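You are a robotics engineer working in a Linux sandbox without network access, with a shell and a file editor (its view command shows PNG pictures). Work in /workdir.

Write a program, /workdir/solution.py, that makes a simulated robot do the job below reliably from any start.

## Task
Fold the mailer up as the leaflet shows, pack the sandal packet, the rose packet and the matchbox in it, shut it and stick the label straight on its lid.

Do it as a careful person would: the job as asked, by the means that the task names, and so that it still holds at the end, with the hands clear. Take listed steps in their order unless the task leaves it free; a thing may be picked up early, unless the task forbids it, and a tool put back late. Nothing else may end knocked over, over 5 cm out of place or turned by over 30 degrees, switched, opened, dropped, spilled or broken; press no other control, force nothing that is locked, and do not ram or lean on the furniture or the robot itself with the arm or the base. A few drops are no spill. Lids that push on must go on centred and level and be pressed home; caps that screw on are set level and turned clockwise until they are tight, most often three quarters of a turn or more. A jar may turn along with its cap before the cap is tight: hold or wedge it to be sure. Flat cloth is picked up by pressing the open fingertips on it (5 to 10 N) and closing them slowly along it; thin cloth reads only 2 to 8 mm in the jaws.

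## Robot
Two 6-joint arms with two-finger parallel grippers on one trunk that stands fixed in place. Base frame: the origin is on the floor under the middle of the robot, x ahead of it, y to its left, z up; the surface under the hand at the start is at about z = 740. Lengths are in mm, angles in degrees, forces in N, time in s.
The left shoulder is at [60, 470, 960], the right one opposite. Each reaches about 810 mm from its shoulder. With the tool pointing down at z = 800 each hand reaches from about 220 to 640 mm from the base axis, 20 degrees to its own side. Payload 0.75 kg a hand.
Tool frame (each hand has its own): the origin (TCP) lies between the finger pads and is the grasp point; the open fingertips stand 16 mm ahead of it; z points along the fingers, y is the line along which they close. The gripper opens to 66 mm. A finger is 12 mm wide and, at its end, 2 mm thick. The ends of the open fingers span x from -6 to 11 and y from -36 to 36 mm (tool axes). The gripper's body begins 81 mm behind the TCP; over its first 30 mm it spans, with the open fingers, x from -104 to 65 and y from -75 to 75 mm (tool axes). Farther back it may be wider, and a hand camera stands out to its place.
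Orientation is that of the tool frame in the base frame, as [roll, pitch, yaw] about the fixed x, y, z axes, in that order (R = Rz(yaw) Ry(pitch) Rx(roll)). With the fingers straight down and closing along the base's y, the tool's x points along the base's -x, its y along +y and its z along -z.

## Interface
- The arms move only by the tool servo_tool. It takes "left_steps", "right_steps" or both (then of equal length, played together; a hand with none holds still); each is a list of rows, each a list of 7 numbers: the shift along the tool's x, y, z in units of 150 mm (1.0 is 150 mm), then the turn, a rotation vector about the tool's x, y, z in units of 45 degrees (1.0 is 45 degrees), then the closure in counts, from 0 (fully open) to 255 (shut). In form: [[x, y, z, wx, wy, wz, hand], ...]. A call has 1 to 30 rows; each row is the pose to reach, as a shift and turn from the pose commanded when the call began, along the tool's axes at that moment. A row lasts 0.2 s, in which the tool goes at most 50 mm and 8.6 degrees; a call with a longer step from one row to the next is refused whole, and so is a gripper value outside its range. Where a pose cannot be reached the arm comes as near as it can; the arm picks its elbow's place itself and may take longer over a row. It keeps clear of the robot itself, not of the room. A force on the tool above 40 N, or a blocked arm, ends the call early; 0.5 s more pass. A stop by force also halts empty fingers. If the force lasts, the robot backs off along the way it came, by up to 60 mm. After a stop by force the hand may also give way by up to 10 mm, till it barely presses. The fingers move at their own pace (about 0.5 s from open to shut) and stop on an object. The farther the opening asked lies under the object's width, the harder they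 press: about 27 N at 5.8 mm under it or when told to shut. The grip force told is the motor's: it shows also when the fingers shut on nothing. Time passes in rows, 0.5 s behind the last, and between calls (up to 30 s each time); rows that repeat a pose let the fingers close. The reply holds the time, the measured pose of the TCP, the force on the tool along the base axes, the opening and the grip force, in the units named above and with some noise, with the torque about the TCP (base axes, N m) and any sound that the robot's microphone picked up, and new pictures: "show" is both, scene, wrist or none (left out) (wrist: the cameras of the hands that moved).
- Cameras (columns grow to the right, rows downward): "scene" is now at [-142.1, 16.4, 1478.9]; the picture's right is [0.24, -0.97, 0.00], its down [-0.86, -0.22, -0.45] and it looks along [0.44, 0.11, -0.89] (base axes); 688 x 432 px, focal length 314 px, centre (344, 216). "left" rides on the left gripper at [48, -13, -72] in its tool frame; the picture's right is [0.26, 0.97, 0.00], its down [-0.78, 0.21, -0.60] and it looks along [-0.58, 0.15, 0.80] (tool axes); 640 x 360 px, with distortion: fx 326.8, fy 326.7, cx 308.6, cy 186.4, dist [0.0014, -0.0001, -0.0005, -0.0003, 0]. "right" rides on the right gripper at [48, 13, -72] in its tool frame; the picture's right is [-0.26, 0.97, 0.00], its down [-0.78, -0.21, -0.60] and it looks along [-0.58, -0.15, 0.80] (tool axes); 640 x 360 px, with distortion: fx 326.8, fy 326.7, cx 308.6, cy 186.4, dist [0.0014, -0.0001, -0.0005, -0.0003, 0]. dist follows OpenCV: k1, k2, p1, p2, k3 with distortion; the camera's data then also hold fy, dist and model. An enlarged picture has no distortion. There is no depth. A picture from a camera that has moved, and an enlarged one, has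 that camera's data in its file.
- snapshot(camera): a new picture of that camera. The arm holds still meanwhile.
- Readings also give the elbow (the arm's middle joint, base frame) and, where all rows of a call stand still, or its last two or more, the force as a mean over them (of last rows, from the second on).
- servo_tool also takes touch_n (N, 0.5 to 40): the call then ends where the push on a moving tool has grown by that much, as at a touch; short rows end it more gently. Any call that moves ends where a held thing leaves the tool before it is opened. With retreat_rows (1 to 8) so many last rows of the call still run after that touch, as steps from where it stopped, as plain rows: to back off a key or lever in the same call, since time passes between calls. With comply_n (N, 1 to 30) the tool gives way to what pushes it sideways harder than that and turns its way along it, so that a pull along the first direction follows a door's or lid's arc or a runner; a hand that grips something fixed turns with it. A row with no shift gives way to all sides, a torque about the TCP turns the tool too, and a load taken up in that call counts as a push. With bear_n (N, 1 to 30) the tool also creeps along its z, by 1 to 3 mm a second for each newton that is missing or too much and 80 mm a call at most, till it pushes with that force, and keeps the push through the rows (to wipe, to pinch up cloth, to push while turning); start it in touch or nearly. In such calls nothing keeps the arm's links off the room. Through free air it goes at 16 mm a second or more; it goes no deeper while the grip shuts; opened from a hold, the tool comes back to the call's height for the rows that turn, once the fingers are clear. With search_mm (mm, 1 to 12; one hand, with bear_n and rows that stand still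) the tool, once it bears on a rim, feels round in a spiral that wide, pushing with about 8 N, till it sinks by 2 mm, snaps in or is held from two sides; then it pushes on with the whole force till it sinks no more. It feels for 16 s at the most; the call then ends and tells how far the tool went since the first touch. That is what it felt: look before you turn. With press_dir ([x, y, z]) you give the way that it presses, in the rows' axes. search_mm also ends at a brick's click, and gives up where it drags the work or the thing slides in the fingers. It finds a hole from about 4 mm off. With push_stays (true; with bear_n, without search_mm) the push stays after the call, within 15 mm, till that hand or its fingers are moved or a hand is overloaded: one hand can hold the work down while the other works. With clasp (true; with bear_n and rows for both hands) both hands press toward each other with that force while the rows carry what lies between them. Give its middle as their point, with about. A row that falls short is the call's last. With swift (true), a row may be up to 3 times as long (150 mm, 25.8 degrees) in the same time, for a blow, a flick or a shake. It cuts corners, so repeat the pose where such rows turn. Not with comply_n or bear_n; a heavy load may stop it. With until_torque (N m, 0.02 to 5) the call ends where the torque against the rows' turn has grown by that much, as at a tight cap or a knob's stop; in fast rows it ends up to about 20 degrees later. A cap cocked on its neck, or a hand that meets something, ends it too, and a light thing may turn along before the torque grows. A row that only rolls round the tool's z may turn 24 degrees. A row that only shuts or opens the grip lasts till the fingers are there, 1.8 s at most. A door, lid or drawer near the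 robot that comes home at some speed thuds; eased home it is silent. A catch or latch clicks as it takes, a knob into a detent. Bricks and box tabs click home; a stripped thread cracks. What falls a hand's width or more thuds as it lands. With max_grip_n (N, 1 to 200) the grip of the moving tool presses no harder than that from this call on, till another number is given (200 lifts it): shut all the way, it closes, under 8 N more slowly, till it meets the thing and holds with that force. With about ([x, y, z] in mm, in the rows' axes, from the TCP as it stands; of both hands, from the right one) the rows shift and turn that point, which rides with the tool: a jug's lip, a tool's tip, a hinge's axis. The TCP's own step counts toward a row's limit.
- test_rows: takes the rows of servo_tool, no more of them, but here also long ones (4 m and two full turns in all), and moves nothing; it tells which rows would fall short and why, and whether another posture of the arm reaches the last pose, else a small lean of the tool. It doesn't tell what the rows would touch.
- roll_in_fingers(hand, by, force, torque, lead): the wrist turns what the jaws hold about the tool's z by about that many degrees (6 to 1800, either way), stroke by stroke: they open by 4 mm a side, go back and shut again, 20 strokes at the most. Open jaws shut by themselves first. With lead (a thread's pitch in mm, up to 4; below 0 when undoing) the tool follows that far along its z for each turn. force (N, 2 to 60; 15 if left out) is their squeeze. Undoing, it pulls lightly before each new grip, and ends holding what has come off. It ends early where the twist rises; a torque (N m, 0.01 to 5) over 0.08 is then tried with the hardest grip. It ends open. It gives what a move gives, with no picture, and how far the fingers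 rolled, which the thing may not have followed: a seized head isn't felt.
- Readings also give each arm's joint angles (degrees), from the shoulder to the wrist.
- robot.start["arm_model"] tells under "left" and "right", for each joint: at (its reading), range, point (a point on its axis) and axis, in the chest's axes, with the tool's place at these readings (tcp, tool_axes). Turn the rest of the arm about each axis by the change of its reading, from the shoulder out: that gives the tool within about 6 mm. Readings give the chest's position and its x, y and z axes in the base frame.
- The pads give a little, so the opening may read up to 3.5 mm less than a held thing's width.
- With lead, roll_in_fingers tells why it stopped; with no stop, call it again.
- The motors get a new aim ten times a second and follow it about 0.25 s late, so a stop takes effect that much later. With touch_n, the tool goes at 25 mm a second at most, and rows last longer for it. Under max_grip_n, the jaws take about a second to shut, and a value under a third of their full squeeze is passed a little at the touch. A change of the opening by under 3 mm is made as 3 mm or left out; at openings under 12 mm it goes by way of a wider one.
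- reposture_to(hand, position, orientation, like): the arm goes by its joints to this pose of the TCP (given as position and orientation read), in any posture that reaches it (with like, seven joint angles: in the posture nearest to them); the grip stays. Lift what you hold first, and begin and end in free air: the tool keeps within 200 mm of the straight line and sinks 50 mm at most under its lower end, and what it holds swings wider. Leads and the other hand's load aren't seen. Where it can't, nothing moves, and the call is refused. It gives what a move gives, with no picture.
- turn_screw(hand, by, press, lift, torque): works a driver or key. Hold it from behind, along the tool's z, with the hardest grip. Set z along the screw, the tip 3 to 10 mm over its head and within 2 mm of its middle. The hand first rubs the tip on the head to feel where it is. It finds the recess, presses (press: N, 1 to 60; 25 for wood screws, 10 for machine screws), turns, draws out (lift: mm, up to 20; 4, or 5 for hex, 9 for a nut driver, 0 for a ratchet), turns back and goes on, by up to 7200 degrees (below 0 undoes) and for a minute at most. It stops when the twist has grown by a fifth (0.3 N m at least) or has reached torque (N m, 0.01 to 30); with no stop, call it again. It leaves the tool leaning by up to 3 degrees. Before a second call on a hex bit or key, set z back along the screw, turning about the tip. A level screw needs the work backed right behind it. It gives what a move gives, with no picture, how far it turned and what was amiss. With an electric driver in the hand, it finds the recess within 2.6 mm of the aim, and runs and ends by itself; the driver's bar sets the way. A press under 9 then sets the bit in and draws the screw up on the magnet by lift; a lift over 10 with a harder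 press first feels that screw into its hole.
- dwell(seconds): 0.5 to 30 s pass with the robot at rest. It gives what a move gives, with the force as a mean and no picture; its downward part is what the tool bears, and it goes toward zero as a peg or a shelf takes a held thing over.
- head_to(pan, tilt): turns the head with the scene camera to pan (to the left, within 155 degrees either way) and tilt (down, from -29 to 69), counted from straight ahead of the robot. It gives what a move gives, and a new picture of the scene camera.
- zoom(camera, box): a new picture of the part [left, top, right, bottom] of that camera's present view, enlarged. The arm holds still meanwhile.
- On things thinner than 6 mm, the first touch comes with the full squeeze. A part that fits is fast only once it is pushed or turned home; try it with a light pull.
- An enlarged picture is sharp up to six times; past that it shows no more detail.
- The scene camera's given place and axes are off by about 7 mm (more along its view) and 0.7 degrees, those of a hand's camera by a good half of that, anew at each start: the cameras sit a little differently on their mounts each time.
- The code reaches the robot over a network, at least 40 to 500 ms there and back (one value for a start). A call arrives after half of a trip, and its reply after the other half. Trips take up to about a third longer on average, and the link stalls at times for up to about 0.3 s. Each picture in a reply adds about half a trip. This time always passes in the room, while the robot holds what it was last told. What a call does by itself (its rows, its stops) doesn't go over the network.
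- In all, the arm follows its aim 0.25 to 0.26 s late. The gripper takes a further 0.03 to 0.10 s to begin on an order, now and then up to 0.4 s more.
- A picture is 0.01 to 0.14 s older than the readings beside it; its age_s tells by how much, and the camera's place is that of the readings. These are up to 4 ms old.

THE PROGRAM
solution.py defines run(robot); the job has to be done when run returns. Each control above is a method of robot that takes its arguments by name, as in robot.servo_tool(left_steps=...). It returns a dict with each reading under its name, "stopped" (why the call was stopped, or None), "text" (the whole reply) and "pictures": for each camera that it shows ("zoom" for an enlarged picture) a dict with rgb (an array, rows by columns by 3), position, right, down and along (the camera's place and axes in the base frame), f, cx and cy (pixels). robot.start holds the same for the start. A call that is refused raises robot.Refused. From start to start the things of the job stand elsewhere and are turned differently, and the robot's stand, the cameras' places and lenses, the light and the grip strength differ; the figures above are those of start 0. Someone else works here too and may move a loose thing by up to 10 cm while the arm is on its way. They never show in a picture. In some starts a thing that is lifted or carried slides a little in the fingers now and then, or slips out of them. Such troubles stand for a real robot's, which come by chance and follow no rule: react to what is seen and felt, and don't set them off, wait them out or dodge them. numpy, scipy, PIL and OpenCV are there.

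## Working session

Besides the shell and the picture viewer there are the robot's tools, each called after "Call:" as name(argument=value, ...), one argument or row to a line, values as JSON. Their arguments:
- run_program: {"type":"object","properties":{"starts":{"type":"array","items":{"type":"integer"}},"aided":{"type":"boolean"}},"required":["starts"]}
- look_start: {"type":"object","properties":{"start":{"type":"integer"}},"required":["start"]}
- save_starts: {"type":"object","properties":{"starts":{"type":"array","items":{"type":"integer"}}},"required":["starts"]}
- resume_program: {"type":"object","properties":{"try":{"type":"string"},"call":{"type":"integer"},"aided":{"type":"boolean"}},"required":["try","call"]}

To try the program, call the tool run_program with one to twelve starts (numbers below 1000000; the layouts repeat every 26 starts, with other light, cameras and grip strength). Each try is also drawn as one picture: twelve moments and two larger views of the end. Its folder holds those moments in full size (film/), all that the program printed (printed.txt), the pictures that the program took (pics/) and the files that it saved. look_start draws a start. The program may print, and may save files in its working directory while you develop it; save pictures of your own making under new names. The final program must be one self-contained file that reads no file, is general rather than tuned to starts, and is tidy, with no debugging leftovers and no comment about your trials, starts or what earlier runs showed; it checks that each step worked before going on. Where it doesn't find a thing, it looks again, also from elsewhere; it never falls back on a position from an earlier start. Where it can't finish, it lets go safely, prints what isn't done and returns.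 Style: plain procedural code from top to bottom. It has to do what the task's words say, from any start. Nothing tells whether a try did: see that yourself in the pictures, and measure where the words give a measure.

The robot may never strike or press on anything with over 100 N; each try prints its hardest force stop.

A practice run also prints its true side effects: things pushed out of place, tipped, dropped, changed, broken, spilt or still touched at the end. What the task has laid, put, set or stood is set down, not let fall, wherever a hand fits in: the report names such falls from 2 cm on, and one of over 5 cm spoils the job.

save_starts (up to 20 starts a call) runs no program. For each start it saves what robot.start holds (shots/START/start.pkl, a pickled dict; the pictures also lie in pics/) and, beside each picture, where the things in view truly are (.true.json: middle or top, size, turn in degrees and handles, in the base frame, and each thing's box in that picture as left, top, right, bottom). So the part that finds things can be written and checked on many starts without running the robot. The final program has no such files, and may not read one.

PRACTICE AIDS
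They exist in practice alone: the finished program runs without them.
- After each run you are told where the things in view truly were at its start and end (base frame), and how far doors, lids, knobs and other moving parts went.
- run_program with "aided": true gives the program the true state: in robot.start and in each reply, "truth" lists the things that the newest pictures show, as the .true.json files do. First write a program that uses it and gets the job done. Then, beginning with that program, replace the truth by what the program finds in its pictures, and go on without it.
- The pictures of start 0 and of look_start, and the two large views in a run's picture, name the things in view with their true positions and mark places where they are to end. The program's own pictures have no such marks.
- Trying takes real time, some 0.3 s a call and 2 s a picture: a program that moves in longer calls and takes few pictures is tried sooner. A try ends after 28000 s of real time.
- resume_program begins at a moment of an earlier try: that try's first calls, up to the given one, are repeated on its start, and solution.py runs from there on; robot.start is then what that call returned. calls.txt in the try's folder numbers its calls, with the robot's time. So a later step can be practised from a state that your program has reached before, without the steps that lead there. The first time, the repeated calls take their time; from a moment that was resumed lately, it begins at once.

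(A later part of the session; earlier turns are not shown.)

```bash
cd /workdir; cat src/30_fold.py
```

```text
# ---------------------------------------------------------------- folding the tray

TRAY = vec(358, -12, -90)


def press(hand, x, y, R, opening, force, height=CARD):
    """Set the fingertips on the flat card and press it to the table."""
    pose = tip_at(at(x, y, height + corner_drop(R) + abs(R[2, 1]) * (opening / 2 + 1)), R)
    swing(hand, shifted(pose, UP * 85), opening, max_grip_n=200)
    move(hand, [shifted(pose, UP * 10)], rest=2)
    move(hand, [pose, (*pose, -UP * force)], step=4, rest=1)


def press_floor(hand, x, y, towards, opening, force):
    press(hand, x, y, leaning(towards, np.cross(towards, UP), UP - vec(*towards) * (1, 1, 0)), opening, force)


def let_go(hand):
    pose = aim_of(hand)
    move(hand, [pose, shifted(pose, UP * 8)], step=4)
    move(hand, [shifted(pose, UP * 85)])


def pry(hand, edge, out, length, mount, start, top, force):
    """Bend a flap up with one hand: one fingertip presses the card down just inside the crease, the other pinches
    the flap's edge towards it, and the hand tilts about the first."""
    out = vec(*out)
    pivot = at(*edge, CARD) - way(*out) * (length + 3.5)
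    upright, axis, down = leaning(UP, out, mount), np.cross(way(*out), UP), -UP * 13
    width = length * cos(start) + 3.5

    def pose(tilt, opening, height=0.0):
        return tip_at(pivot + UP * height, turn(axis * tilt) @ upright, -way(*out), opening)

    wide = width + 5
    swing(hand, pose(0, wide, 70), wide, max_grip_n=200)
    move(hand, [pose(2, wide, 10)], rest=2)
    move(hand, [pose(2, wide), (*pose(2, wide), down)], step=4, rest=2)
    on_card = tip_of(hand, -way(*out))[2]
    move(hand, [(*pose(-1.6, wide), down), (*pose(-5, wide, wide * sin(3.4)), down)], step=3, rest=2)
    level = atan2(tip_of(hand, way(*out))[2] - on_card, wide)
    if level < -3.2:  # the outer fingertip is beyond the table's edge
        level = -1.7
    move(hand, [(*pose(level, wide), down), (*pose(level + 0.2, wide), down)], step=3, rest=1)
    move(hand, [(*pose(level + 0.2, width), down)], opening=width - 8, rest=6, max_grip_n=force)
    pinched = opening_of(hand)
    move(hand, [(*pose(tilt, pinched), down) for tilt in np.linspace(level + 4, top, 5)], step=4)
    note("pry", level, width, pinched, opening_of(hand), S["reply"][hand + "_grasp_force"]); peek(hand)
    wait(3)
    move(hand, [pose(top, pinched, 1)], step=8, opening=pinched + 1, max_grip_n=200)
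    move(hand, [pose(top, pinched + 5, 3)], opening=pinched + 5, rest=1)
    move(hand, [pose(top * 0.6, pinched + 5, 6), pose(0, pinched + 5, 16), pose(0, pinched + 5, 70)], step=12)


def pry_front_wall():
    start = max(0, S["angles"]["front"])
    pry("left", (-35, -99), (0, -1, 0), 48, (1, 0, 0), start, *((20, 7) if start < 4 else (28, 9)))
    look({"front": (start + 8, 10)})


def front_wall_grasp(floor, wall, lean=31):
    """The left hand's pose for holding the front wall, with the floor rolled up about the back crease by an angle
    and the wall pointing at another angle, counted from the lid's way upward."""
    crease = vec(-35, 51 - 102 * cos(floor), 102 * sin(floor) + CARD / 2)
    along = vec(0, cos(wall), sin(wall))
    R = leaning(along - vec(tan(lean), 0, 0), (0, sin(wall), -cos(wall)), (-1, 0, 0))
    return tip_at(at(*(crease + along * 24)), R)


def raise_front_wall():
    """With the floor held down, lift the front wall's edge on a finger pad till it stands, and take hold of it."""
    R, inward = leaning((-0.6, -0.05, 1), (0, 1, 0), (-1, 0, 0)), way(0, 1, 0)

    def pose(angle, back=0):
        return tip_at(at(-33, -51.75 - 48 * cos(angle) - back, max(48 * sin(angle) - 12, 1 + corner_drop(R))), R, -inward, 66)

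    start = S["angles"]["front"]
    swing("left", shifted(pose(start, 7), UP * 70), 66, max_grip_n=200)
    move("left", [shifted(pose(start, 7), UP * 10), pose(start, 7)], step=10, rest=1)
    move("left", [pose(start)] + [(*pose(a), inward * 2.5) for a in np.linspace(start, 85, 13)], step=5, rest=1)
    peek("left")
    p, R = front_wall_grasp(0, 95)
    play({"left": [(joints_for("left", p + inward * o / 2, R), counts(o), np.zeros(3))
                   for o in (66, 60, 50, 40, 30, 20, 10, 0, 0, 0)]})
    peek("left")


def crease_back_wall():
    """With the lid held flat, roll the floor over it by the front wall, and back again."""
    def pose(floor, push):
        return (*front_wall_grasp(floor, 95 - floor / 4, 31 + floor / 14),
                way(0, cos(floor), -sin(floor)) * push + way(0, sin(floor), cos(floor)) * push * min(1, floor / 80))

    press("right", 62, 178, leaning((0.6, -0.05, 1), (1, 0, 0), (0, 1, 0)), 0, 14)
    move("left", [pose(floor, 2) for floor in np.linspace(7, 123, 18)], step=10, rest=1)
    peek("left")
    wait(8)
    move("left", [pose(floor, 0) for floor in np.linspace(115, 72, 5)], step=10, rest=1)
    let_go("right")
    park("right")
    move("left", [pose(floor, 0) for floor in np.linspace(65, 0, 8)], step=10, rest=1)
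    S["angles"].update(front=85, back=62)


def crease_front_wall():
    """With the floor held down, push the front wall well past upright with the nearer finger."""
    R, inward = leaning((-0.6, 0, 1), (0, 1, 0), (-1, 0, 0)), way(0, 1, 0)

    def pose(angle, push=0):
        return (*tip_at(at(-35, -52 - 34 * cos(angle), 34 * sin(angle)), R, -inward, 40), way(0, sin(angle), cos(angle)) * push)

    move("left", [aim_of("left")], opening=40, rest=2)
    move("left", [pose(a, (a - 80) / 14) for a in np.linspace(85, 130, 6)], step=6, rest=1)
    peek("left")
    wait(8)
    move("left", [pose(a) for a in np.linspace(115, 55, 4)] + [shifted(pose(55), way(-30, 0, 70))], step=10)
    S["angles"]["front"] = 76


def crease_walls():
    before, flat = dict(S["angles"]), S["angles"]["back"] < 50
    press_floor("right", *((45, 22, (0.7, 0, 1), 36) if flat else (45, 16, (0.7, 0.03, 1), 24)), 14)
    raise_front_wall()
    if flat:
        let_go("right")
        crease_back_wall()
        press_floor("right", 45, 16, (0.7, 0.03, 1), 24, 14)
    crease_front_wall()
    let_go("right")
    park(*HANDS)
    S["angles"] = before
    look({"front": (76, 15), "back": (62, 15)})


def fold_ear(hand, wall):
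    """Sweep an ear in with a fingertip, far past square, so that it springs back to about square."""
    s = -SIDE[hand]
    end, opening, lean, last = (1, 50, 0, 40) if wall == "back" else (-1, 0, 0.12, 36)
    R = leaning((0.5 * s, lean, 1), (0, 1, 0), (-s, 0, 0))

    def pose(x, y, z=17):
        return tip_at(at(s * x, end * y, z), R, way(0, end, 0), opening)

    arc = [(121, 56), (114, 41), (103, 31), (89, 28), (77, 29), (68, last - 6), (63, last)]
    swing(hand, pose(160, 78, 75), opening, max_grip_n=200)
    move(hand, [pose(146, 78, 35), pose(138, 78, 20), pose(123, 78)], step=12)
    move(hand, [pose(*p) for p in arc], step=8, rest=2)
    peek(hand)
    wait(8)
    move(hand, [pose(*p) for p in arc[-2:1:-1]] + [pose(130, 28, 30), pose(160, 28, 85)], step=12)


def open_ears(hand):
    return [wall for wall in ("back", "front") if S["angles"][f"{hand} {wall} ear"] < 72]


def fold_ears(hand):
    s, walls = -SIDE[hand], open_ears(hand)
    press_floor(other(hand), -120 * s, -8, (-0.15 * s, -0.05, 1), 60, 12)
    for wall in walls:
        fold_ear(hand, wall)
    let_go(other(hand))
    look({**{f"{hand} {wall} ear": (86, 15) for wall in walls}, **{wall: (S["angles"][wall], 6) for wall in ("front", "back")}})


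def pry_side(hand):
    s, start = -SIDE[hand], np.clip(side_fold(hand) - 1.5, 0, 12)
    pry(hand, (185 * s, -22), (s, 0, 0), 49, (0, -1, 0), start, 28.5 - start * 0.6, 8)
    look({hand + " top": (2, 4), hand + " inner": (9, 8)})


def raise_side(hand):
    """Lift the side's pried end on a finger pad and push its outer wall up against the ears."""
    s = -SIDE[hand]
    R, inward = leaning((0.45 * s, -0.2, 1), (1, 0, 0), (0, 1, 0)), way(-s, 0, 0)

    def pose(x, z):
        return tip_at(at(s * x, -24, z + corner_drop(R)), R, -inward, 66)

    press(other(hand), -28 * s, -6, leaning((-0.35 * s, -0.1, 1), (0, 1, 0), (-s, 0, 0)), 40, 14)
    swing(hand, pose(198, 70), 66, max_grip_n=200)
    move(hand, [pose(198, 10), pose(196, 0), (*pose(194, 0), -UP * 3)], step=6, rest=1)
    peek(hand)
    path = [(186, 0), (180, 3), (172, 14), (160, 30), (145, 44), (128, 50), (108, 46), (95, 40), (84, 38)]
    move(hand, [(*pose(x, z), inward * 1.5) for x, z in path], step=6, rest=1)
    peek(hand)
    wait(5)
    move(hand, [pose(110, 40), pose(135, 45), pose(145, 100)], step=12)
    let_go(other(hand))
    look({hand + " outer": (50, 20), hand + " top": (2, 4), hand + " inner": (12, 5), **{wall: (S["angles"][wall], 4) for wall in ("front", "back")}})


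def release(hand, opening, away):
    """Ease off, open, and take the hand that way."""
    pose = aim_of(hand)
    move(hand, [pose], step=4, rest=1)
    move(hand, [pose], opening=opening, rest=2, max_grip_n=200)
    move(hand, [shifted(pose, away)], step=15)


def pinch_front_wall(hand):
    """Take the front wall by its faces and stand it up."""
    s = -SIDE[hand]
    R = leaning((0.15 * s, -cos(87), 1), (0, 1, 0), (s, 0, 0))

    def pose(angle, z=20):
        return tip_at(at(25 * s, -51 - 30 * cos(angle), z), R)

    start = S["angles"]["front"]
    swing(hand, pose(start, 95), 34, max_grip_n=200)
    move(hand, [pose(start, 60), pose(start)], step=10, rest=1)
    move(hand, [pose(88)], opening=0, rest=5, max_grip_n=15)
    move(hand, [(*pose(88), -UP * 6)], step=4, rest=1)


def draw_back_wall(hand):
    """Draw the back wall up by one fingertip on its ear's top edge, till the other fingertip comes down on the front ear.
    The nearer together the fingers are, the further the wall comes. Tells whether it is then seen to stand upright."""
    s, start, goal = -SIDE[hand], S["angles"]["back"], 87.0

    def contact(wall, angle):
        end, t = (1, 0.25) if wall == "back" else (-1, 0.6)
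        return folded(f"{hand} {wall} ear", {**S["angles"], wall: angle}, (s * (105.5 + 24.8 * t), end * (96 - 14 * t), CARD / 2))

    span = contact("back", 87) - contact("front", 87)
    R = leaning(np.cross((1, 0, 0), unit(span)) + (0.3 * s, 0, 0), span, (-s, 0, 0))

    def opening():
        return np.linalg.norm(span) - 3 - 1.5 * (goal - 87)

    def pose(back, push, lift=0.0):
        spot = contact("back", back) - (s * np.interp(back, (start, 87), (1, 3)), 1.5, 0)
        strut = unit(vec(spot[0], 51, 0) - spot)
        return (*tip_at(at(*spot) + UP * lift, R, way(0, 1, 0), opening()),
                way(*strut) * push - way(0, 1, 0) * min(push, (back - start) / 14))

    swing(hand, shifted(pose(start, 0), way(s * 30, -15, 50)), opening(), max_grip_n=200)
    move(hand, [pose(start - 3, 0, 10)], step=10, rest=2)
    trim(hand, 1)
    move(hand, [pose(start - 3, 0), (*pose(start - 3, 0)[:2], -UP * 5)], step=3, rest=1)
    legs = np.linspace(start, goal - 1, 10)[1:].reshape(3, 3)
    for _ in range(4):
        for leg in legs:
            peek(hand)
            trim(hand, 1)
            move(hand, [pose(angle, 5) for angle in leg], step=3)
        move(hand, [(*pose(goal, 0)[:2], way(0, -1.5, -8))], step=3, rest=2)
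        peek(hand)
        reached = glance({"front": (87, 2), "back": (86, 8), hand + " outer": (S["angles"][hand + " outer"], 10)}, {"back": 72})[1]["back"]
        if 84.5 < reached < 90.3 or reached < 72:
            break
        move(hand, [pose(angle, 5) for angle in (goal - 4, goal - 8, goal - 12)], step=3)
        goal = np.clip(goal + np.clip(87 - reached, -5, 6), 79, 97)
        move(hand, [pose(goal - 12, 5)], step=3, opening=opening(), rest=2)
        legs = [goal - vec(9, 5, 1)]
    return 84.5 < reached < 90.3


def stand_walls(hand):
    """Get the front and back walls upright, held by that hand alone. Tells whether they stand; if not, it lets go."""
    helper, before = other(hand), dict(S["angles"])
    pinch_front_wall(helper)
    S["box"] = glance({"front": (87, 3), "back": (before["back"], 3)})[0]
    drawn = draw_back_wall(hand)
    release(helper, 24, way(0, -15, 80))
    move(helper, [shifted(aim_of(helper), way(-SIDE[helper] * 130, 0, 10))], step=30, rest=1)
    S["box"], seen = glance({"front": (86, 6), "back": (86, 6), hand + " outer": (before[hand + " outer"], 10)}, {"back": 72})
    if drawn and min(seen["front"], seen["back"]) > 83.5:
        S["angles"].update(front=87, back=86)
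        return True
    let_go(hand)
    look({name: (before[name], 5) for name in PANELS if name in ("front", "back") or "ear" in name or "outer" in name})
    return False


def side_grasp(hand, height):
    return tip_at(at(-SIDE[hand] * 83.3, -3, height), leaning((0, -0.22, 1), (1, 0, 0), (0, -1, 0)))


def hold_side(hand):
    """Keep the tray in place by a side that is locked."""
    swing(hand, side_grasp(hand, 85), 30, max_grip_n=200)
    move(hand, [side_grasp(hand, 60), side_grasp(hand, 20)], step=12, rest=1)
    move(hand, [side_grasp(hand, 20)], opening=0, rest=5, max_grip_n=15)
    move(hand, [(*side_grasp(hand, 20), -UP * 8)], step=4, rest=1)


def side_fold(hand):
    return S["angles"][hand + " top"] + S["angles"][hand + " inner"]


def side_is_in(hand):
    return S["angles"][hand + " outer"] > 80 and side_fold(hand) > 155


def roll_side(hand):
    """Roll the side's inner wall over the ears with one finger while the other backs the outer wall. The finger starts
    near the creases, so that the outer of the two gives first. Tells whether the fingers got down on both sides of the wall."""
    s = -SIDE[hand]
    R, inward = side_grasp(hand, 0)[1], way(-s, 0, 0)

    def row(outer, fold, away=0.0):
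        top = min(0.7 * fold, 88)
        reach = max(np.interp(outer, (40, 72), (35, 16)), np.interp(fold, (50, 120, 155, 180), (16, 35, 35, 26)))
        creases = {hand + " outer": outer, hand + " top": top, hand + " inner": fold - top}
        tip, under = folded(hand + " inner", creases, [(s * (138.7 + reach), -3, z) for z in (0, 1)])
        opening = min(46, np.interp(fold, (110, 145), (97, 88.5)) - s * tip[0]) if fold > 85 else 46 - away
        return (joints_for(hand, *tip_at(at(*tip) - inward * away, R, inward, opening)), counts(opening),
                way(*(under - tip)) * 60 / (reach + 4) * np.clip((outer - low - 10) / 30, 0, 1))

    low, fold = np.clip(S["angles"][hand + " outer"] - 20, 0, 25), np.clip(side_fold(hand) + 5, 20, 80)
    start = forward(hand, row(low, fold, 24)[0] + S["offset"][hand])
    swing(hand, shifted(start, UP * 60), 22, max_grip_n=200)
    move(hand, [start], step=12)
    play({hand: [row(low, fold, away) for away in (18, 12, 6)] + [row(o, fold) for o in np.linspace(low, 72, 14)]})
    peek(hand)
    play({hand: [row(o, f) for o, f in np.linspace((74, fold + 5), (86, max(60, fold + 10)), 7)]})
    peek(hand)
    for folds in (np.arange(max(65, fold + 15), 121, 4.5), np.r_[np.linspace(124, 180, 14), 180]):
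        stopped = play({hand: [row(86 + max(0, f - 120) / 15, f) for f in (*folds, folds[-1])]})
        peek(hand)
        if stopped or pose_of(hand)[0][2] > aim_of(hand)[0][2] + 10:
            return False
    return True


def seat_side(hand):
    """Pinch the side's two walls lightly and slide down them, which draws the tab into its slot."""
    clicks = S["clicks"]
    move(hand, [side_grasp(hand, 23)], opening=0, rest=8, max_grip_n=3)
    if opening_of(hand) > 7.5:
        move(hand, [side_grasp(hand, 24)], rest=5, max_grip_n=15)
    for heights, grip, push in (((21, 14), 3, 4), ((12, 6), 7, 9)):
        if S["clicks"] == clicks:
            move(hand, [(*side_grasp(hand, z), -UP * push) for z in heights], step=1, rest=2, max_grip_n=grip)
            peek(hand)


def click_side(hand):
    """Press the side's top strip down till its tab clicks home."""
    s, clicks = -SIDE[hand], S["clicks"]
    pose = tip_at(at(s * 81.5, -3, 50), leaning((-0.14 * s, -0.05, 1), (0, 1, 0), (s, 0, 0)))
    swing(hand, shifted(pose, UP * 35), 16, max_grip_n=200)
    move(hand, [shifted(pose, UP * 10)], rest=2)
    move(hand, [pose], step=4)
    for force in (8, 19):
        if S["clicks"] == clicks and tip_of(hand)[2] > TABLE + 46:
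            move(hand, [(*pose, -UP * force)], step=4, rest=8)
            peek(hand)
    let_go(hand)


def lock_side(hand):
    """Close one side of the tray. Till a side is locked, the other hand must hold the front and back walls upright."""
    holder = other(hand)
    if S["locked"]:
        hold_side(holder)
    elif not stand_walls(holder):
        return
    before = dict(S["angles"])
    rolled = roll_side(hand)
    if rolled:
        seat_side(hand)
    release(hand, max(22, opening_of(hand)), way(0, -10, 62))
    if rolled and S["clicks"] <= len(S["locked"]):
        click_side(hand)
    release(holder, 24, way(0, -12, 65)) if S["locked"] else let_go(holder)
    shut = {"front": (88, 5), "back": (88, 5), hand + " outer": (90, 8), hand + " top": (87, 15), hand + " inner": (93, 15),
            hand + " front ear": (89, 1), hand + " back ear": (89, 1)}
    S["angles"].update({name: angle for name, (angle, _) in shut.items()})
    park(*HANDS)
    S["angles"] = before
    look({**shut, **{f"{holder} {name}": (before[f"{holder} {name}"], 4) for name in ("front ear", "back ear", "outer")}})
    if side_is_in(hand):
        S["locked"].append(hand)


def shift_tray():
    """Take the tray by its right side and draw it to where it is packed and shut."""
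    start, poses = S["box"], []
    hold_side("right")
    for S["box"] in np.linspace(start, TRAY, 5):
        poses.append((*side_grasp("right", 20), -UP * 2))
    move("right", poses, step=8, rest=2)
    release("right", 24, way(0, -12, 65))
    look()
```

```bash
cd /workdir; cat src/40_pack.py src/45_room.py
```

```text
# ---------------------------------------------------------------- the goods

# Each good's place across the tray, and how far the hand leans there to keep a finger off the wall or the good beside it.
BERTHS = {"sandal packet": (-45, 10), "rose packet": (-2, 15), "matchbox": (46, -10)}
GENTLE = 9
ALL_HOLDS = sorted(((flip, lean, sideways) for flip in (0, 1) for lean in range(-40, 41, 5) for sideways in (0, -8, 8, -14, 14)),
                   key=lambda hold: abs(hold[1]) + 3 * abs(hold[2]))
PACKING_HOLDS = [(flip, lean, 0) for lean in (15, 20, 25, 10) for flip in (0, 1)]


def good_grasp(pose, hold, height=0.0):
    """TCP pose that holds a good across its width. hold is (half turns, lean along it, lean across it)."""
    flip, lean, sideways = hold
    R = rz(pose[2] + 180 * flip) @ ry(sideways) @ rx(lean) @ tool_axes(-UP, vec(1, 0, 0))
    return tip_at(place(pose, (0, 0, height + 8 + 10 * abs(sin(sideways)))), R)


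def can_hold(name, pose, hold, things):
    return (all(reachable("right", *good_grasp(pose, hold, z)) for z in (0, 60))
            and room_for("right", joints_for("right", *good_grasp(pose, hold)), GOODS[name][0] + 14, things) > 2)


def holds_for(name, pose, holds):
    things = obstacles(name)
    return (hold for hold in holds if can_hold(name, pose, hold, things))


def pick(name, hold):
    """Lift a good, if the hand's camera still shows it in its place. Tells whether it is in the hand."""
    pose, (width, _, height), things = S["goods"][name], GOODS[name], obstacles(name)
    joints = joints_for("right", *good_grasp(pose, hold))
    wide = next((width + more for more in (24, 20) if room_for("right", joints, width + more, things) > 4), width + 16)
    swing("right", good_grasp(pose, hold, 60), wide, max_grip_n=200)
    move("right", [good_grasp(pose, hold, height + 4)], step=12, rest=2, show="wrist")
    seen = find_thing(hand_view("right"), name, CARD / 2, pose, 0.45)
    note("  hover", name, wide, S["share"], None if seen is None else seen - pose, state("right"))
    if seen is None or np.linalg.norm(seen - pose) > 10:
        return False
    pose = pose + (seen - pose) * (0.8, 0.8, 0.5)
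    trim("right")
    move("right", [good_grasp(pose, hold, height + 2)], rest=2)
    note("  settled", state("right"))
    move("right", [good_grasp(pose, hold)], step=8, rest=2)
    move("right", [good_grasp(pose, hold)], opening=0, rest=7, max_grip_n=GENTLE)
    note(name, state("right"), S["reply"]["right_grasp_force"])
    S["held"] = opening_of("right")
    if height - 5 < S["held"] < width + 6:
        S["carrying"] = name
    else:
        move("right", [good_grasp(pose, hold)], opening=max(wide, S["held"] + 8), rest=2)
    move("right", [good_grasp(pose, hold, 6), good_grasp(pose, hold, 30)], step=10)
    return still_holds()


def still_holds():
    if S["carrying"] and S["reply"]["right_grasp_force"] < 2:
        wait(1.5)
    if opening_of("right") < S["held"] - 8:
        S["carrying"] = None
    return S["carrying"] is not None


def set_down(name, pose, hold, floor, slack):
    """Lower the held good till it stands on a floor at that height, open by some slack, and lift the hand."""
    move("right", [good_grasp(pose, hold, floor + 30)], step=10, rest=1)
    trim("right")
    move("right", [good_grasp(pose, hold, floor + 26)], rest=2)
    note("  settled", state("right"))
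    move("right", [good_grasp(pose, hold, floor + 1), (*good_grasp(pose, hold, floor - 0.5), -UP)], step=5, rest=2)
    note(name, state("right"))
    S["carrying"], S["goods"][name] = None, pose
    move("right", [good_grasp(pose, hold, floor)], opening=S["held"] + slack, rest=2, max_grip_n=200)
    move("right", [good_grasp(pose, hold, z) for z in (20, 64)], step=12)


def find_goods(names):
    park(*HANDS)
    for name in names:
        S["goods"][name] = find_on_table(name, S["goods"].get(name))


def berth(x, y=4):
    return vec(*at(x, y, 0)[:2], S["box"][2])


def is_packed(name):
    """Whether the good's colour shows inside the tray."""
    inside = place(S["box"], [(x, y, GOODS[name][2]) for x in range(-76, 77, 3) for y in range(-46, 47, 3)])
    cam = scene_view(inside)
    area = np.nansum(sample(likeness(cam["rgb"], name, dark=False), project(cam, inside))) * 9
    note("  packed?", name, area / GOODS[name][0] / GOODS[name][1], goods_in_box())
    return area > 0.55 * GOODS[name][0] * GOODS[name][1]


def pack(name):
    """Carry a good over the tray's right side into its berth."""
    find_goods([name])
    hold = next(holds_for(name, S["goods"][name], PACKING_HOLDS), None)
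    if hold is None:
        put_aside(name)
    elif pick(name, hold):
        across, sideways = BERTHS[name]
        level, leant = (0, hold[1], 0), (0, hold[1], sideways)
        swing("right", good_grasp(berth(150, -10), level, 32))
        if still_holds():
            move("right", [good_grasp(berth(135, -10), level, 58), good_grasp(berth(50), level, 58), good_grasp(berth(across), leant, 58)], step=25)
        if still_holds():
            set_down(name, berth(across), leant, CARD + 0.15 * abs(sideways), 5)
    look()
    if is_packed(name):
        S["packed"].append(name)
        del S["goods"][name]


# ---------------------------------------------------------------- setting out the work

# Balls (x, y, z, radius) that the hands sweep on either side of the blank while they fold it.
HAND_ROOM = [(223, -81, 84, 14), (258, -38, 88, 22), (237, -32, 60, 20), (223, -29, 40, 14), (206, -25, 14, 9),
             (223, 40, 83, 14), (150, -80, 30, 18), (150, 82, 30, 18), (150, 30, 30, 18), (163, 184, 63, 22)]


def work_room(pose, things):
    """How far the things keep from the blank at that pose and from the hands that fold it."""
    balls = np.array([(s * x, y, z, r) for s in (1, -1) for x, y, z, r in HAND_ROOM] + [(x, y, 0, 0) for x, y, _ in FLAT])
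    return (things.query(place(pose, balls[:, :3]), distance_upper_bound=80)[0] - balls[:, 3]).min()


def choose_work_pose():
    """A pose for the mailer in which both arms reach all of it, clear of the clutter. Set aside, its lid has to point
    back towards the middle."""
    things, best = cKDTree(S["clutter"]), vec(352, -12, -90)
    poses = [vec(x, y, yaw) for x in (349, 352, 358) for y in range(-44, 37, 4) for yaw in (-93, -90, -87)
             if abs(yaw + 90 + y / 7.5) < 6 - (x - 352) / 5]
    return max(poses, key=lambda pose: min(15, work_room(pose, things)) - np.linalg.norm((pose - best) * (2, 1, 4)) / 20)


def poses_along(route):
    return np.vstack([np.linspace(a, b, 2 + int(np.linalg.norm((b - a) * (1, 1, 4)) / 12)) for a, b in zip(route, route[1:])])


def plan_route():
    """Poses through which the flat blank can slide to its work pose without touching the clutter or the robot."""
    start, goal = S["box"], S["work"]
    things = cKDTree(np.vstack([S["clutter"], [(170, y, TABLE) for y in range(-300, 300, 8)]]))
    turns = sorted((goal[:2] + (x, y) for x in range(-30, 46, 15) for y in range(-75, 46, 15)), key=lambda p: np.linalg.norm(p - goal[:2]))
    routes = [[start, goal]] + [[start, vec(*p, start[2]), vec(*p, goal[2]), goal] for p in turns]

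    def spare(route):
        gaps = np.array([things.query(place(pose, RIM_POINTS), distance_upper_bound=30)[0].min() for pose in poses_along(route)])
        steps = np.arange(len(gaps))
        return min(0, (gaps - np.minimum(14, np.minimum(gaps[0] + steps, gaps[-1] + steps[::-1]) - 4)).min())

    return routes[0] if spare(routes[0]) == 0 else max(routes, key=spare)


def gap(things, name, pose):
    return min(30, things.query(block_points(pose, GOODS[name]), distance_upper_bound=30)[0].min())


def free_of_work(name, pose, margin):
    """Whether a good at that pose is out of the way of the blank's route and of the hands that fold it."""
    return bool(S["locked"]) or (gap(S["swept"], name, pose) > margin
                                 and work_room(S["work"], cKDTree(block_points(pose, GOODS[name]))) > margin)


def free_spots(name):
    """Poses on the table where a good is out of the way and can be picked up again, the roomy ones first."""
    things, corner = obstacles(name), vec(440, -240) if S["locked"] else vec(600, -290)
    poses = [vec(x, y, yaw) for x in range(280, 626, 15) for y in range(-380, -90, 15) for yaw in (0, -30, -60, -90, 30)]
    poses.sort(key=lambda pose: np.linalg.norm(pose[:2] - corner) + abs(pose[2] + 60) / 4)
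    for margin, holds in ((20, PACKING_HOLDS), (13, PACKING_HOLDS), (12, PACKING_HOLDS if S["locked"] else ALL_HOLDS[:30])):
        for pose in poses:
            if (gap(things, name, pose) > margin and free_of_work(name, pose, margin)
                    and all(any(can_hold(name, pose + off, hold, things) for hold in holds) for off in ((4, 6, -3), (4, -6, 3)))):
                yield pose


def pressing_axes(hand, points):
    """Axes for a closed hand that presses at all these points, leaning towards its shoulder as its reach needs; or None."""
    inward = unit((shoulder(hand) - points[0]) * (1, 1, 0))
    for lean in np.r_[np.arange(0.45, 0.95, 0.05), 0.4, 0.3, 0.2]:
        R = tool_axes(-UP - inward * lean, np.cross(inward, UP) if lean > 0.42 else vec(0, 1, 0))
        if all(reachable(hand, *tip_at(p + UP * z, R)) for p in points for z in (0, 60)):
            return R
    return None


def slide(tracks, force):
    """Press with closed fingertips and take them along tracks of points, one track for each hand."""
    axes = {hand: pressing_axes(hand, track) for hand, track in tracks.items()}
    if any(R is None for R in axes.values()):
        raise Failed("a thing lies out of reach")
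    stops = {hand: [tip_at(p + UP * corner_drop(axes[hand]), axes[hand]) for p in track] for hand, track in tracks.items()}
    for hand in tracks:
        swing(hand, shifted(stops[hand][0], UP * 55), 0, max_grip_n=200)
    play({hand: rows_through(hand, [shifted(stops[hand][0], UP * 8)], rest=2) for hand in tracks})
    play({hand: rows_through(hand, [stops[hand][0], (*stops[hand][0], -UP * force)], 4, rest=1) for hand in tracks})
    play({hand: [(joints_for(hand, *b), SHUT, (unit(b[0] - a[0] + 1e-6) * 0.4 - UP) * force) for a, b in zip(path, path[1:])]
          for hand, path in stops.items()})
    play({hand: [(S["aim"][hand], SHUT, S["push"][hand])] * 2 + rows_through(hand, [path[-1], shifted(path[-1], UP * 8)], 4)
          for hand, path in stops.items()})
    play({hand: rows_through(hand, [shifted(path[-1], UP * 55)]) for hand, path in stops.items()})


def draw_out(name):
    """Slide a good that cannot be picked up where it lies to where it can. Tells whether there was a way."""
    pose, things, mailer = S["goods"][name], obstacles(name, mailer=False), cKDTree(mailer_points())
    everything, top = obstacles(name), (0, 0, GOODS[name][2])
    for length, bearing in itertools.product((30, 50, 75, 100, 130), range(-240, -59, 15)):
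        poses = np.linspace(pose, pose + vec(cos(bearing), sin(bearing), 0) * length, 3 + length // 8)
        track = [place(p, top) for p in poses]
        if (all(gap(tree, name, p) >= min(8, gap(tree, name, pose) - 2) for tree in (things, mailer) for p in poses)
                and all(any(can_hold(name, p, hold, everything) for hold in ALL_HOLDS[::3]) for p in poses[-2:])
                and pressing_axes("right", track) is not None):
            note("draw out", name, pose, poses[-1])
            slide({"right": track}, 4)
            S["goods"][name] = poses[-1]
            return True
    return False


def put_aside(name):
    """Move a good to a free spot, or at least to where it can be picked up. Tells whether there was a way."""
    things = obstacles(name)
    holds = list(itertools.islice(holds_for(name, S["goods"][name], ALL_HOLDS), 10))
    moves = ((spot + (0, 0, half), hold) for spot in free_spots(name) for hold in holds for half in (0, 180)
             if can_hold(name, spot + (0, 0, half), hold, things))
    spot, hold = next(moves, (None, None)) if holds else (None, None)
    note("aside", name, S["goods"][name], hold, spot)
    if hold is None and not draw_out(name):
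        return False
    if hold is not None and np.linalg.norm((spot - S["goods"][name])[:2]) < 20 and name not in goods_in_the_way() and not S["locked"]:
        return False
    if hold is not None and pick(name, hold):
        swing("right", good_grasp(spot, hold, 32))
        if still_holds():
            set_down(name, spot, hold, 0, 10)
    find_goods([name])
    return True


def goods_in_the_way():
    return [name for name, pose in S["goods"].items() if not free_of_work(name, pose, 8)]


def clear_the_way():
    """Move one good that is in the way; if none of them can be moved yet, one of the others."""
    names = sorted(S["goods"], key=lambda name: (name not in goods_in_the_way(), S["goods"][name][0] < 480, S["goods"][name][1]))
    if not any(put_aside(name) for name in names):
        raise Failed("the goods that lie in the way cannot be moved")


def slide_mailer(goal, middle, force):
    """Slide the mailer to a pose with both hands, which press on either side of a point. In a turn, it trails them a little."""
    start = S["box"]
    poses = np.linspace(start, goal + (0, 0, np.clip(goal[2] - start[2], -3.5, 3.5)),
                        4 + int(np.linalg.norm((goal - start) * (1, 1, 1.5)) / 8))
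    across = rz((start[2] + goal[2]) / 2).T @ vec(0, 70, 0)
    slide({hand: [place(pose, middle + across * SIDE[hand]) for pose in poses] for hand in HANDS}, force)
    S["box"] = goal
    look()
    note("slid", start, goal, S["box"] - goal)


def slide_blank(goal):
    half = (S["box"] + goal) / 2
    slide_mailer(goal, np.clip(rz(half[2]).T @ (vec(345, 0, 0) - half * (1, 1, 0)), (-60, -20, CARD), (60, 30, CARD)), 9)


def off_work_pose():
    return np.linalg.norm((S["box"] - S["work"]) * (1, 1, 3))


def set_out():
    """Clear the goods off the blank and out of its way, and slide it to where both hands can work on it."""
    S["work"] = choose_work_pose()
    for _ in range(5):
        route = plan_route()
        note("route", *route, work_room(S["work"], cKDTree(S["clutter"])))
        S["swept"] = cKDTree(np.vstack([place(pose, FLAT) for pose in poses_along(route)]))
        until(lambda: not goods_in_the_way(), clear_the_way, "the goods could not be cleared away", 8)
        if off_work_pose() < 12:
            return
        for a, b in zip(route, route[1:]):
            parts = 1 + int(abs(b[2] - a[2]) / 40)
            for pose in np.linspace(a, b, parts + 1)[1:]:
                if np.linalg.norm((pose - S["box"]) * (1, 1, 3)) > 8:
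                    slide_blank(pose)
        find_goods(GOODS)
    raise Failed("the blank could not be brought to the work pose")
```

```bash
cd /workdir; cat src/50_shut.py src/60_label.py src/70_job.py
```

```text
# ---------------------------------------------------------------- the lid

HELD_LID = -7
LID_TOP = 49.0


def on_lid(x, along, lid=HELD_LID):
    """A point in the lid's plane, so far from its hinge, in the mailer's axes."""
    return folded("lid", {**S["angles"], "lid": lid}, (x, 99 + along, CARD / 2))


def hold_lid(hand):
    """Pinch the upright lid from above and press the tray to the table by it."""
    s = -SIDE[hand]
    R = leaning((0.65 * s, 0, 1), (0, 1, 0), (s, 0, 0))
    pose = tip_at(at(*on_lid(20 * s, 84, S["angles"]["lid"] - 2)), R)
    swing(hand, shifted(pose, -R[:, 2] * 90), 34, max_grip_n=200)
    move(hand, [pose], step=12, rest=2)
    move(hand, [pose], opening=0, rest=3)
    pose = tip_at(at(*on_lid(20 * s, 84)), turn(way(1, 0, 0) * HELD_LID) @ R)
    move(hand, [pose, (*pose, way(*unit(on_lid(0, 0) - on_lid(0, 50))) * 10)], step=4, rest=1)


def withdraw(hand, opening, distance):
    release(hand, opening, -aim_of(hand)[1][:, 2] * distance)


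def crease_wing(hand):
    """Sweep a wing of the held lid in with the closed fingertips, far past square."""
    s, name = -SIDE[hand], hand + " wing"
    last = 152 if S["angles"][name] < 60 else 152 + 1.6 * (90 - S["angles"][name])

    def pose(wing, off=0.0, up=0.0):
        spot = folded(name, {**S["angles"], "lid": HELD_LID, name: wing}, (s * 106, 171, -4 - off))
        R = leaning((s * 0.5, -0.4 * np.clip((wing - 60) / 80, 0, 1), 1), (0, 1, 0), (-s, 0, 0))
        return tip_at(at(*spot) + UP * up, R)

    hold_lid(other(hand))
    swing(hand, shifted(pose(0, 22), way(s * 50, 0, 30)), 0, max_grip_n=200)
    move(hand, [pose(0, 22), pose(0, 5)], step=10)
    move(hand, [(*pose(w), way(-s * sin(w), -cos(w), 0) * 1.4) for w in np.linspace(0, min(last, 166), 11)], step=6, rest=1)
    peek(hand)
    wait(8)
    move(hand, [pose(w) for w in (130, 110, 90)] + [pose(75, 10), pose(75, 60, 30)], step=12)
    before, S["angles"][name] = S["angles"][name], 90
    park(hand)
    withdraw(other(hand), 30, 90)
    park(other(hand))
    S["angles"][name] = before
    look({name: (90, 15), "lid": (S["angles"]["lid"], 4)})


def turn_tuck():
    """Take the tuck flap by its faces and turn it forward about its crease, leaning on the lid meanwhile."""
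    def pose(tuck, lid):
        a, b = folded("tuck", {**S["angles"], "lid": lid, "tuck": tuck}, [(30, 212, CARD / 2), (30, 222, CARD / 2)])
        return tip_at(at(*a), leaning(b - a + (2, 0, 0), np.cross(b - a, (1, 0, 0)), (-1, 0, 0)))

    first, lid = S["angles"]["tuck"], S["angles"]["lid"]
    start = pose(first, lid)
    swing("right", shifted(start, -start[1][:, 2] * 50), 36, max_grip_n=200)
    move("right", [start], step=10, rest=2)
    move("right", [start], opening=0, rest=3)
    move("right", [(*start, -UP * 7)], step=4)
    move("right", [(*pose(tuck, max(HELD_LID, lid - 2 - (tuck - first) / 4)), way(0, -0.1, -1) * 7)
                   for tuck in np.linspace(first, 100, 11)[1:]], step=8, rest=1)
    S["angles"].update(lid=HELD_LID, tuck=100)
    peek("right")


def corner_row(lid, tuck, lean, sideways, reach, push, wider=0.0):
    """A row in which the left fingertips pinch lid and tuck flap from outside, the front one so far from their crease."""
    creases = {**S["angles"], "lid": lid, "tuck": tuck}
    front = folded("tuck", creases, (-15, 198 + reach, 0))
    normal, closing, back = vec(0, cos(lid), sin(lid)), vec(0, cos(lean), sin(lean)), vec(0, -sin(lean), cos(lean))
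    opening = (folded("lid", creases, (-15, 150, 0)) - front) @ normal / (closing @ normal)
    R = leaning(back - vec(tan(sideways), 0, 0), closing, (1, 0, 0))
    tips = at(*(front + closing * (opening - wider) / 2 + back * 5 * abs(sin(sideways))))
    return joints_for("left", *tip_at(tips, R)), counts(opening + wider), way(0, *push)


def take_corner():
    """Take the tuck flap over with the left hand: one finger behind the lid, the other rolling the flap down."""
    def row(tuck, push=0.0):
        return corner_row(HELD_LID, tuck, -15, 37, 33, (0, -push))

    start = forward("left", row(100)[0] + S["offset"]["left"])
    swing("left", shifted(start, way(-40, 0, 65)), 44, max_grip_n=200)
    move("left", [shifted(start, UP * 14), shifted(start, UP * 3)], step=8)
    play({"left": [row(100)] * 2 + [row(103, 1)] * 2})
    peek("left")
    withdraw("right", 14, 55)
    play({"left": [row(tuck, 1.5) for tuck in np.linspace(106, 125, 7)]})
    peek("left")
    S["angles"]["tuck"] = 125
    move("right", [shifted(aim_of("right"), way(130, 0, 70))], step=30)
    park("right")


def lower_lid():
    """Lower the lid with its tuck flap pinched in, till the flap is well inside the front wall. Then let the flap go
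    and press the lid home with the other finger."""
    def row(lid):
        lean, sideways, reach = (np.interp(lid, (HELD_LID, 25, 78), ends) for ends in ((-15, 10, 40), (37, 15, -5), (33, 32, 25)))
        return corner_row(lid, 125, lean, sideways, reach, vec(sin(lid), -cos(lid)) * 1.5 - vec(cos(lid), sin(lid)) * 0.6)

    def pose(lid, lean, opening):
        R = leaning((0.1, -tan(lean), 1), (0, cos(lean), sin(lean)), (1, 0, 0))
        return tip_at(at(*folded("lid", {**S["angles"], "lid": lid}, (-15, 198 - 24, 0))), R, way(0, 1, 0), opening)

    play({"left": [row(lid) for lid in np.linspace(HELD_LID, 78, 30)]})
    peek("left")
    play({"left": [(joints_for("left", *pose(78, lean, o)), counts(o), -UP * 2)
                   for lean, o in ((35, 26), (30, 26), (25, 30), (19, 35), (13, 42), (8, 52), (6, 52))]})
    peek("left")
    move("left", [(*pose(lid, lean, 52), -UP * 2) for lid, lean in np.linspace((80, 2), (88, -8), 4)], step=5, rest=1)
    peek("left")
    if pose_of("left")[0][2] < aim_of("left")[0][2] + 8:
        move("left", [(*pose(91, -8, 52), -UP * 7)], step=2, rest=2)
        peek("left")
        wait(8)
    let_go("left")


def press_lid_home():
    press("right", -25, -22, leaning((0.5, 0, 1), (0, 1, 0), (1, 0, 0)), 32, 8, LID_TOP)
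    wait(6)
    let_go("right")
    look()


def lid_is_shut():
    """Whether the mailer's top is one even face: a lid that stands ajar shows its crease or a gap right across it."""
    top = place(S["box"], [[(x, y, LID_TOP) for x in range(-70, 71, 2)] for y in range(-43, 44)])
    cam = scene_view(top.reshape(-1, 3), 18)
    light = np.log(sample(warmth(cam["rgb"])[2], project(cam, top)) + 30)
    step = abs(np.median(light[3:] - light[:-3], 1)).max()
    note("  lid step", round(float(step), 3), angles_now())
    return step < 0.1


def shut_lid():
    turn_tuck()
    take_corner()
    lower_lid()
    S["angles"].update(lid=50, tuck=75)
    park("left")
    S["angles"].update(lid=91, tuck=88)
    look()


# ---------------------------------------------------------------- the label

LABEL_SPOT = (20, 1.5, 0)


def slide_shut_box():
    """Slide the shut mailer away from the robot, to make room for the hand that brings the label."""
    slide_mailer(vec(418, np.clip(S["box"][1], -15, 15), -90), vec(0, -14, LID_TOP), 7)


def label_grasp(pose, hold, height, back=0.0):
    """TCP pose that holds the label's free end by its faces. hold is (half turns, pitch, turn about the upright)."""
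    flip, pitch, yaw = hold
    R = rz(pose[2] + yaw) @ tool_axes(vec(0, cos(pitch), -sin(pitch)), UP) @ rz(180 * flip)
    return tip_at(place(pose, (0, -30 - back, height)), R)


def label_spot():
    return vec(*at(*LABEL_SPOT)[:2], S["box"][2])


def choose_label_hold():
    """The flattest and straightest hold with which the left hand gets at the label and can lay it on the lid."""
    def fits(pose, hold, places):
        poses = [label_grasp(pose, hold, *where) for where in places]
        return all(reachable("left", *p) and room_for("left", joints_for("left", *p), 20, nothing) > 3 for p in poses)

    nothing = cKDTree([(0, 0, 0)])
    holds = itertools.product((1, 0), range(35, 66, 5), range(-30, 31, 5))
    for flip, pitch, yaw in sorted(holds, key=lambda hold: hold[1] + 1.5 * abs(hold[2])):
        if (fits(S["label"], (flip, pitch, yaw), ((FEEDER_TOP, 0), (FEEDER_TOP, 22), (FEEDER_TOP + 40, 30), (160, 10)))
                and fits(label_spot(), (flip, 35, yaw), ((LID_TOP + 6, 0), (LID_TOP + 6, 28), (LID_TOP + 86, -17)))):
            return flip, pitch, yaw
    raise Failed("the label lies out of reach")


def take_label(hold):
    """Pinch the end of the label that juts out of the feeder and peel it off. Tells whether it still lay there."""
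    pose = S["label"]
    swing("left", label_grasp(pose, hold, FEEDER_TOP + 40, 30), 30, rest=2, max_grip_n=200, show="wrist")
    seen = find_thing(hand_view("left"), "label", FEEDER_TOP, pose, 0.4)
    note("  hover label", hold, S["share"], None if seen is None else seen - pose)
    if seen is None or np.linalg.norm((seen - pose)[:2]) > 10:
        return False
    pose = (pose + seen) / 2
    move("left", [label_grasp(pose, hold, FEEDER_TOP, 22)], step=8, rest=2)
    trim("left", 1)
    move("left", [label_grasp(pose, hold, FEEDER_TOP)], step=8, rest=2)
    move("left", [label_grasp(pose, hold, FEEDER_TOP)], opening=0, rest=4)
    peek("left")
    move("left", [label_grasp(pose, hold, height, back) for height, back in ((85, 2), (100, 2), (120, 5), (160, 10))], step=4, rest=2)
    S["carrying"] = "label"
    return True


def lay_label(hold):
    """Set the label's far end on the lid and lower the rest; pin it with the other hand while the fingers slide off it."""
    def pose(slope, lift=0.0):
        return label_grasp(label_spot(), hold, LID_TOP + 70 * sin(slope) + lift, 70 * (cos(slope) - 1))

    swing("left", pose(41, 40))
    move("left", [pose(41, 12)], step=8, rest=2)
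    trim("left")
    move("left", [pose(41, 8)], rest=2)
    peek("left")
    label_shot()
    S["carrying"] = None
    move("left", [pose(slope) for slope in (41, 20, 5)], step=3, rest=2)
    peek("left")
    presser = leaning((0.75, 0.15, 1), (0, 1, 0), (1, 0, 0))
    press("right", LABEL_SPOT[0], 14, presser, 24, 9, LID_TOP)
    R = pose(5)[1]
    ajar = shifted(pose(5), R[:, 1] * np.sign(R[2, 1]) * 4)
    move("left", [ajar], opening=10, rest=3)
    move("left", [shifted(ajar, way(0, -28, 0))], step=3, rest=1)
    move("left", [shifted(ajar, way(0, -28, 60))])
    park("left")
    let_go("right")


def rub_label():
    """Press the label on all over."""
    R = leaning((0.5, 0, 1), (0, 1, 0), (1, 0, 0))
    spots = [tip_at(at(LABEL_SPOT[0] + x, LABEL_SPOT[1] + y, LID_TOP + corner_drop(R)), R) for y in (-16, 16) for x in (0, 20, -20)]
    swing("right", shifted(spots[0], UP * 40), 32)
    for spot in spots:
        move("right", [shifted(spot, UP * 20), spot, (*spot, -UP * 8), (*spot, -UP * 8), spot, shifted(spot, UP * 20)], step=6)
    let_go("right")


def stick_label():
    park(*HANDS)
    S["label"] = find_on_table("label", S["label"])
    flip, pitch, yaw = choose_label_hold()
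    if take_label((flip, pitch, yaw)):
        lay_label((flip, 35, yaw))
        rub_label()
        press_lid_home()
        cam = scene_view(block_corners(label_spot(), (100, 120, 0), LID_TOP))
        S["stuck"] = find_thing(cam, "label", LID_TOP, label_spot())
        note("stuck", S["share"], None if S["stuck"] is None else rz(-S["box"][2]) @ (S["stuck"] - label_spot()), truth().get("label"))


# ---------------------------------------------------------------- the job

def until(done, step, trouble, tries=3):
    """Repeat a step till what is seen and heard bears it out."""
    for _ in range(tries):
        if not done():
            step()
    if not done():
        raise Failed(trouble)


def angle(name):
    return S["angles"][name]


def survey_table():
    calibrate()
    look()
    S["label"] = find_on_table("label")
    find_goods(GOODS)
    find_clutter()
    checkpoint("seen")


def start_front_wall():
    set_out()
    checkpoint("set")
    pry_front_wall()


def fold_walls():
    until(lambda: angle("front") > 13, start_front_wall, "the front wall could not be lifted", 12)
    checkpoint("pried")
    until(lambda: angle("front") > 62 and angle("back") > 50, crease_walls, "the front and back walls do not stand")
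    checkpoint("walls")
    for hand in HANDS:
        until(lambda: not open_ears(hand), lambda: fold_ears(hand), f"the {hand} ears are not folded in")
        checkpoint("ears")


def stand_side(hand):
    pry_side(hand)
    if side_fold(hand) > 6.5:
        raise_side(hand)


def raise_sides():
    for hand in HANDS:
        until(lambda: angle(hand + " outer") > 35, lambda: stand_side(hand), f"the {hand} side does not stand", 12)
        checkpoint("side up")


def lock_sides():
    for hand in HANDS[::-1]:
        until(lambda: hand in S["locked"], lambda: lock_side(hand), f"the {hand} side is not locked", 2 if S["locked"] else 4)
        checkpoint("locked")
    for hand in HANDS[::-1]:
        if S["clicks"] < 2:
            click_side(hand)
            look()


def pack_goods():
    until(lambda: np.linalg.norm((S["box"] - TRAY) * (1, 1, 2)) < 14, shift_tray, "the tray could not be drawn into reach")
    for name in GOODS:
        until(lambda: name in S["packed"], lambda: pack(name), f"the {name} is not packed", 6)
    checkpoint("packed")


def shut_mailer():
    for hand in HANDS:
        until(lambda: angle(hand + " wing") > 84, lambda: crease_wing(hand), f"the lid's {hand} wing is not folded")
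    checkpoint("wings")
    shut_lid()
    if not lid_is_shut():
        raise Failed("the lid does not stay shut")
    checkpoint("shut")


def label_mailer():
    until(lambda: S["box"][0] > 403, slide_shut_box, "the shut mailer could not be slid")
    press_lid_home()
    checkpoint("slid")
    until(lambda: S["stuck"] is not None, stick_label, "the label is not on the lid")
    checkpoint("labelled")


def let_go_of_all():
    """Set down what is still held, open both hands and take them away."""
    if S["carrying"] in GOODS:
        p, R = aim_of("right")
        move("right", [(vec(*p[:2], TABLE + 26), R)], step=5, touch_n=6)
    S["carrying"] = None
    for hand in HANDS:
        if not is_parked(hand):
            withdraw(hand, opening_of(hand) + 14, 50)
    park(*HANDS)


def run(robot):
    begin(robot)
    steps = [(survey_table, "finding the things"), (fold_walls, "folding up the front and back walls and their ears"),
             (raise_sides, "raising the sides"), (lock_sides, "locking the sides"), (pack_goods, "packing the goods"),
             (shut_mailer, "shutting the lid"), (label_mailer, "sticking on the label")]
    for k, (step, _) in enumerate(steps):
        try:
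            step()
        except (Failed, robot.Refused) as trouble:
            print(f"Stopped, as {trouble}. Not done: {', '.join(what for _, what in steps[k:])}.")
            let_go_of_all()
            return
    print("The mailer is folded, packed, shut and labelled.")
```

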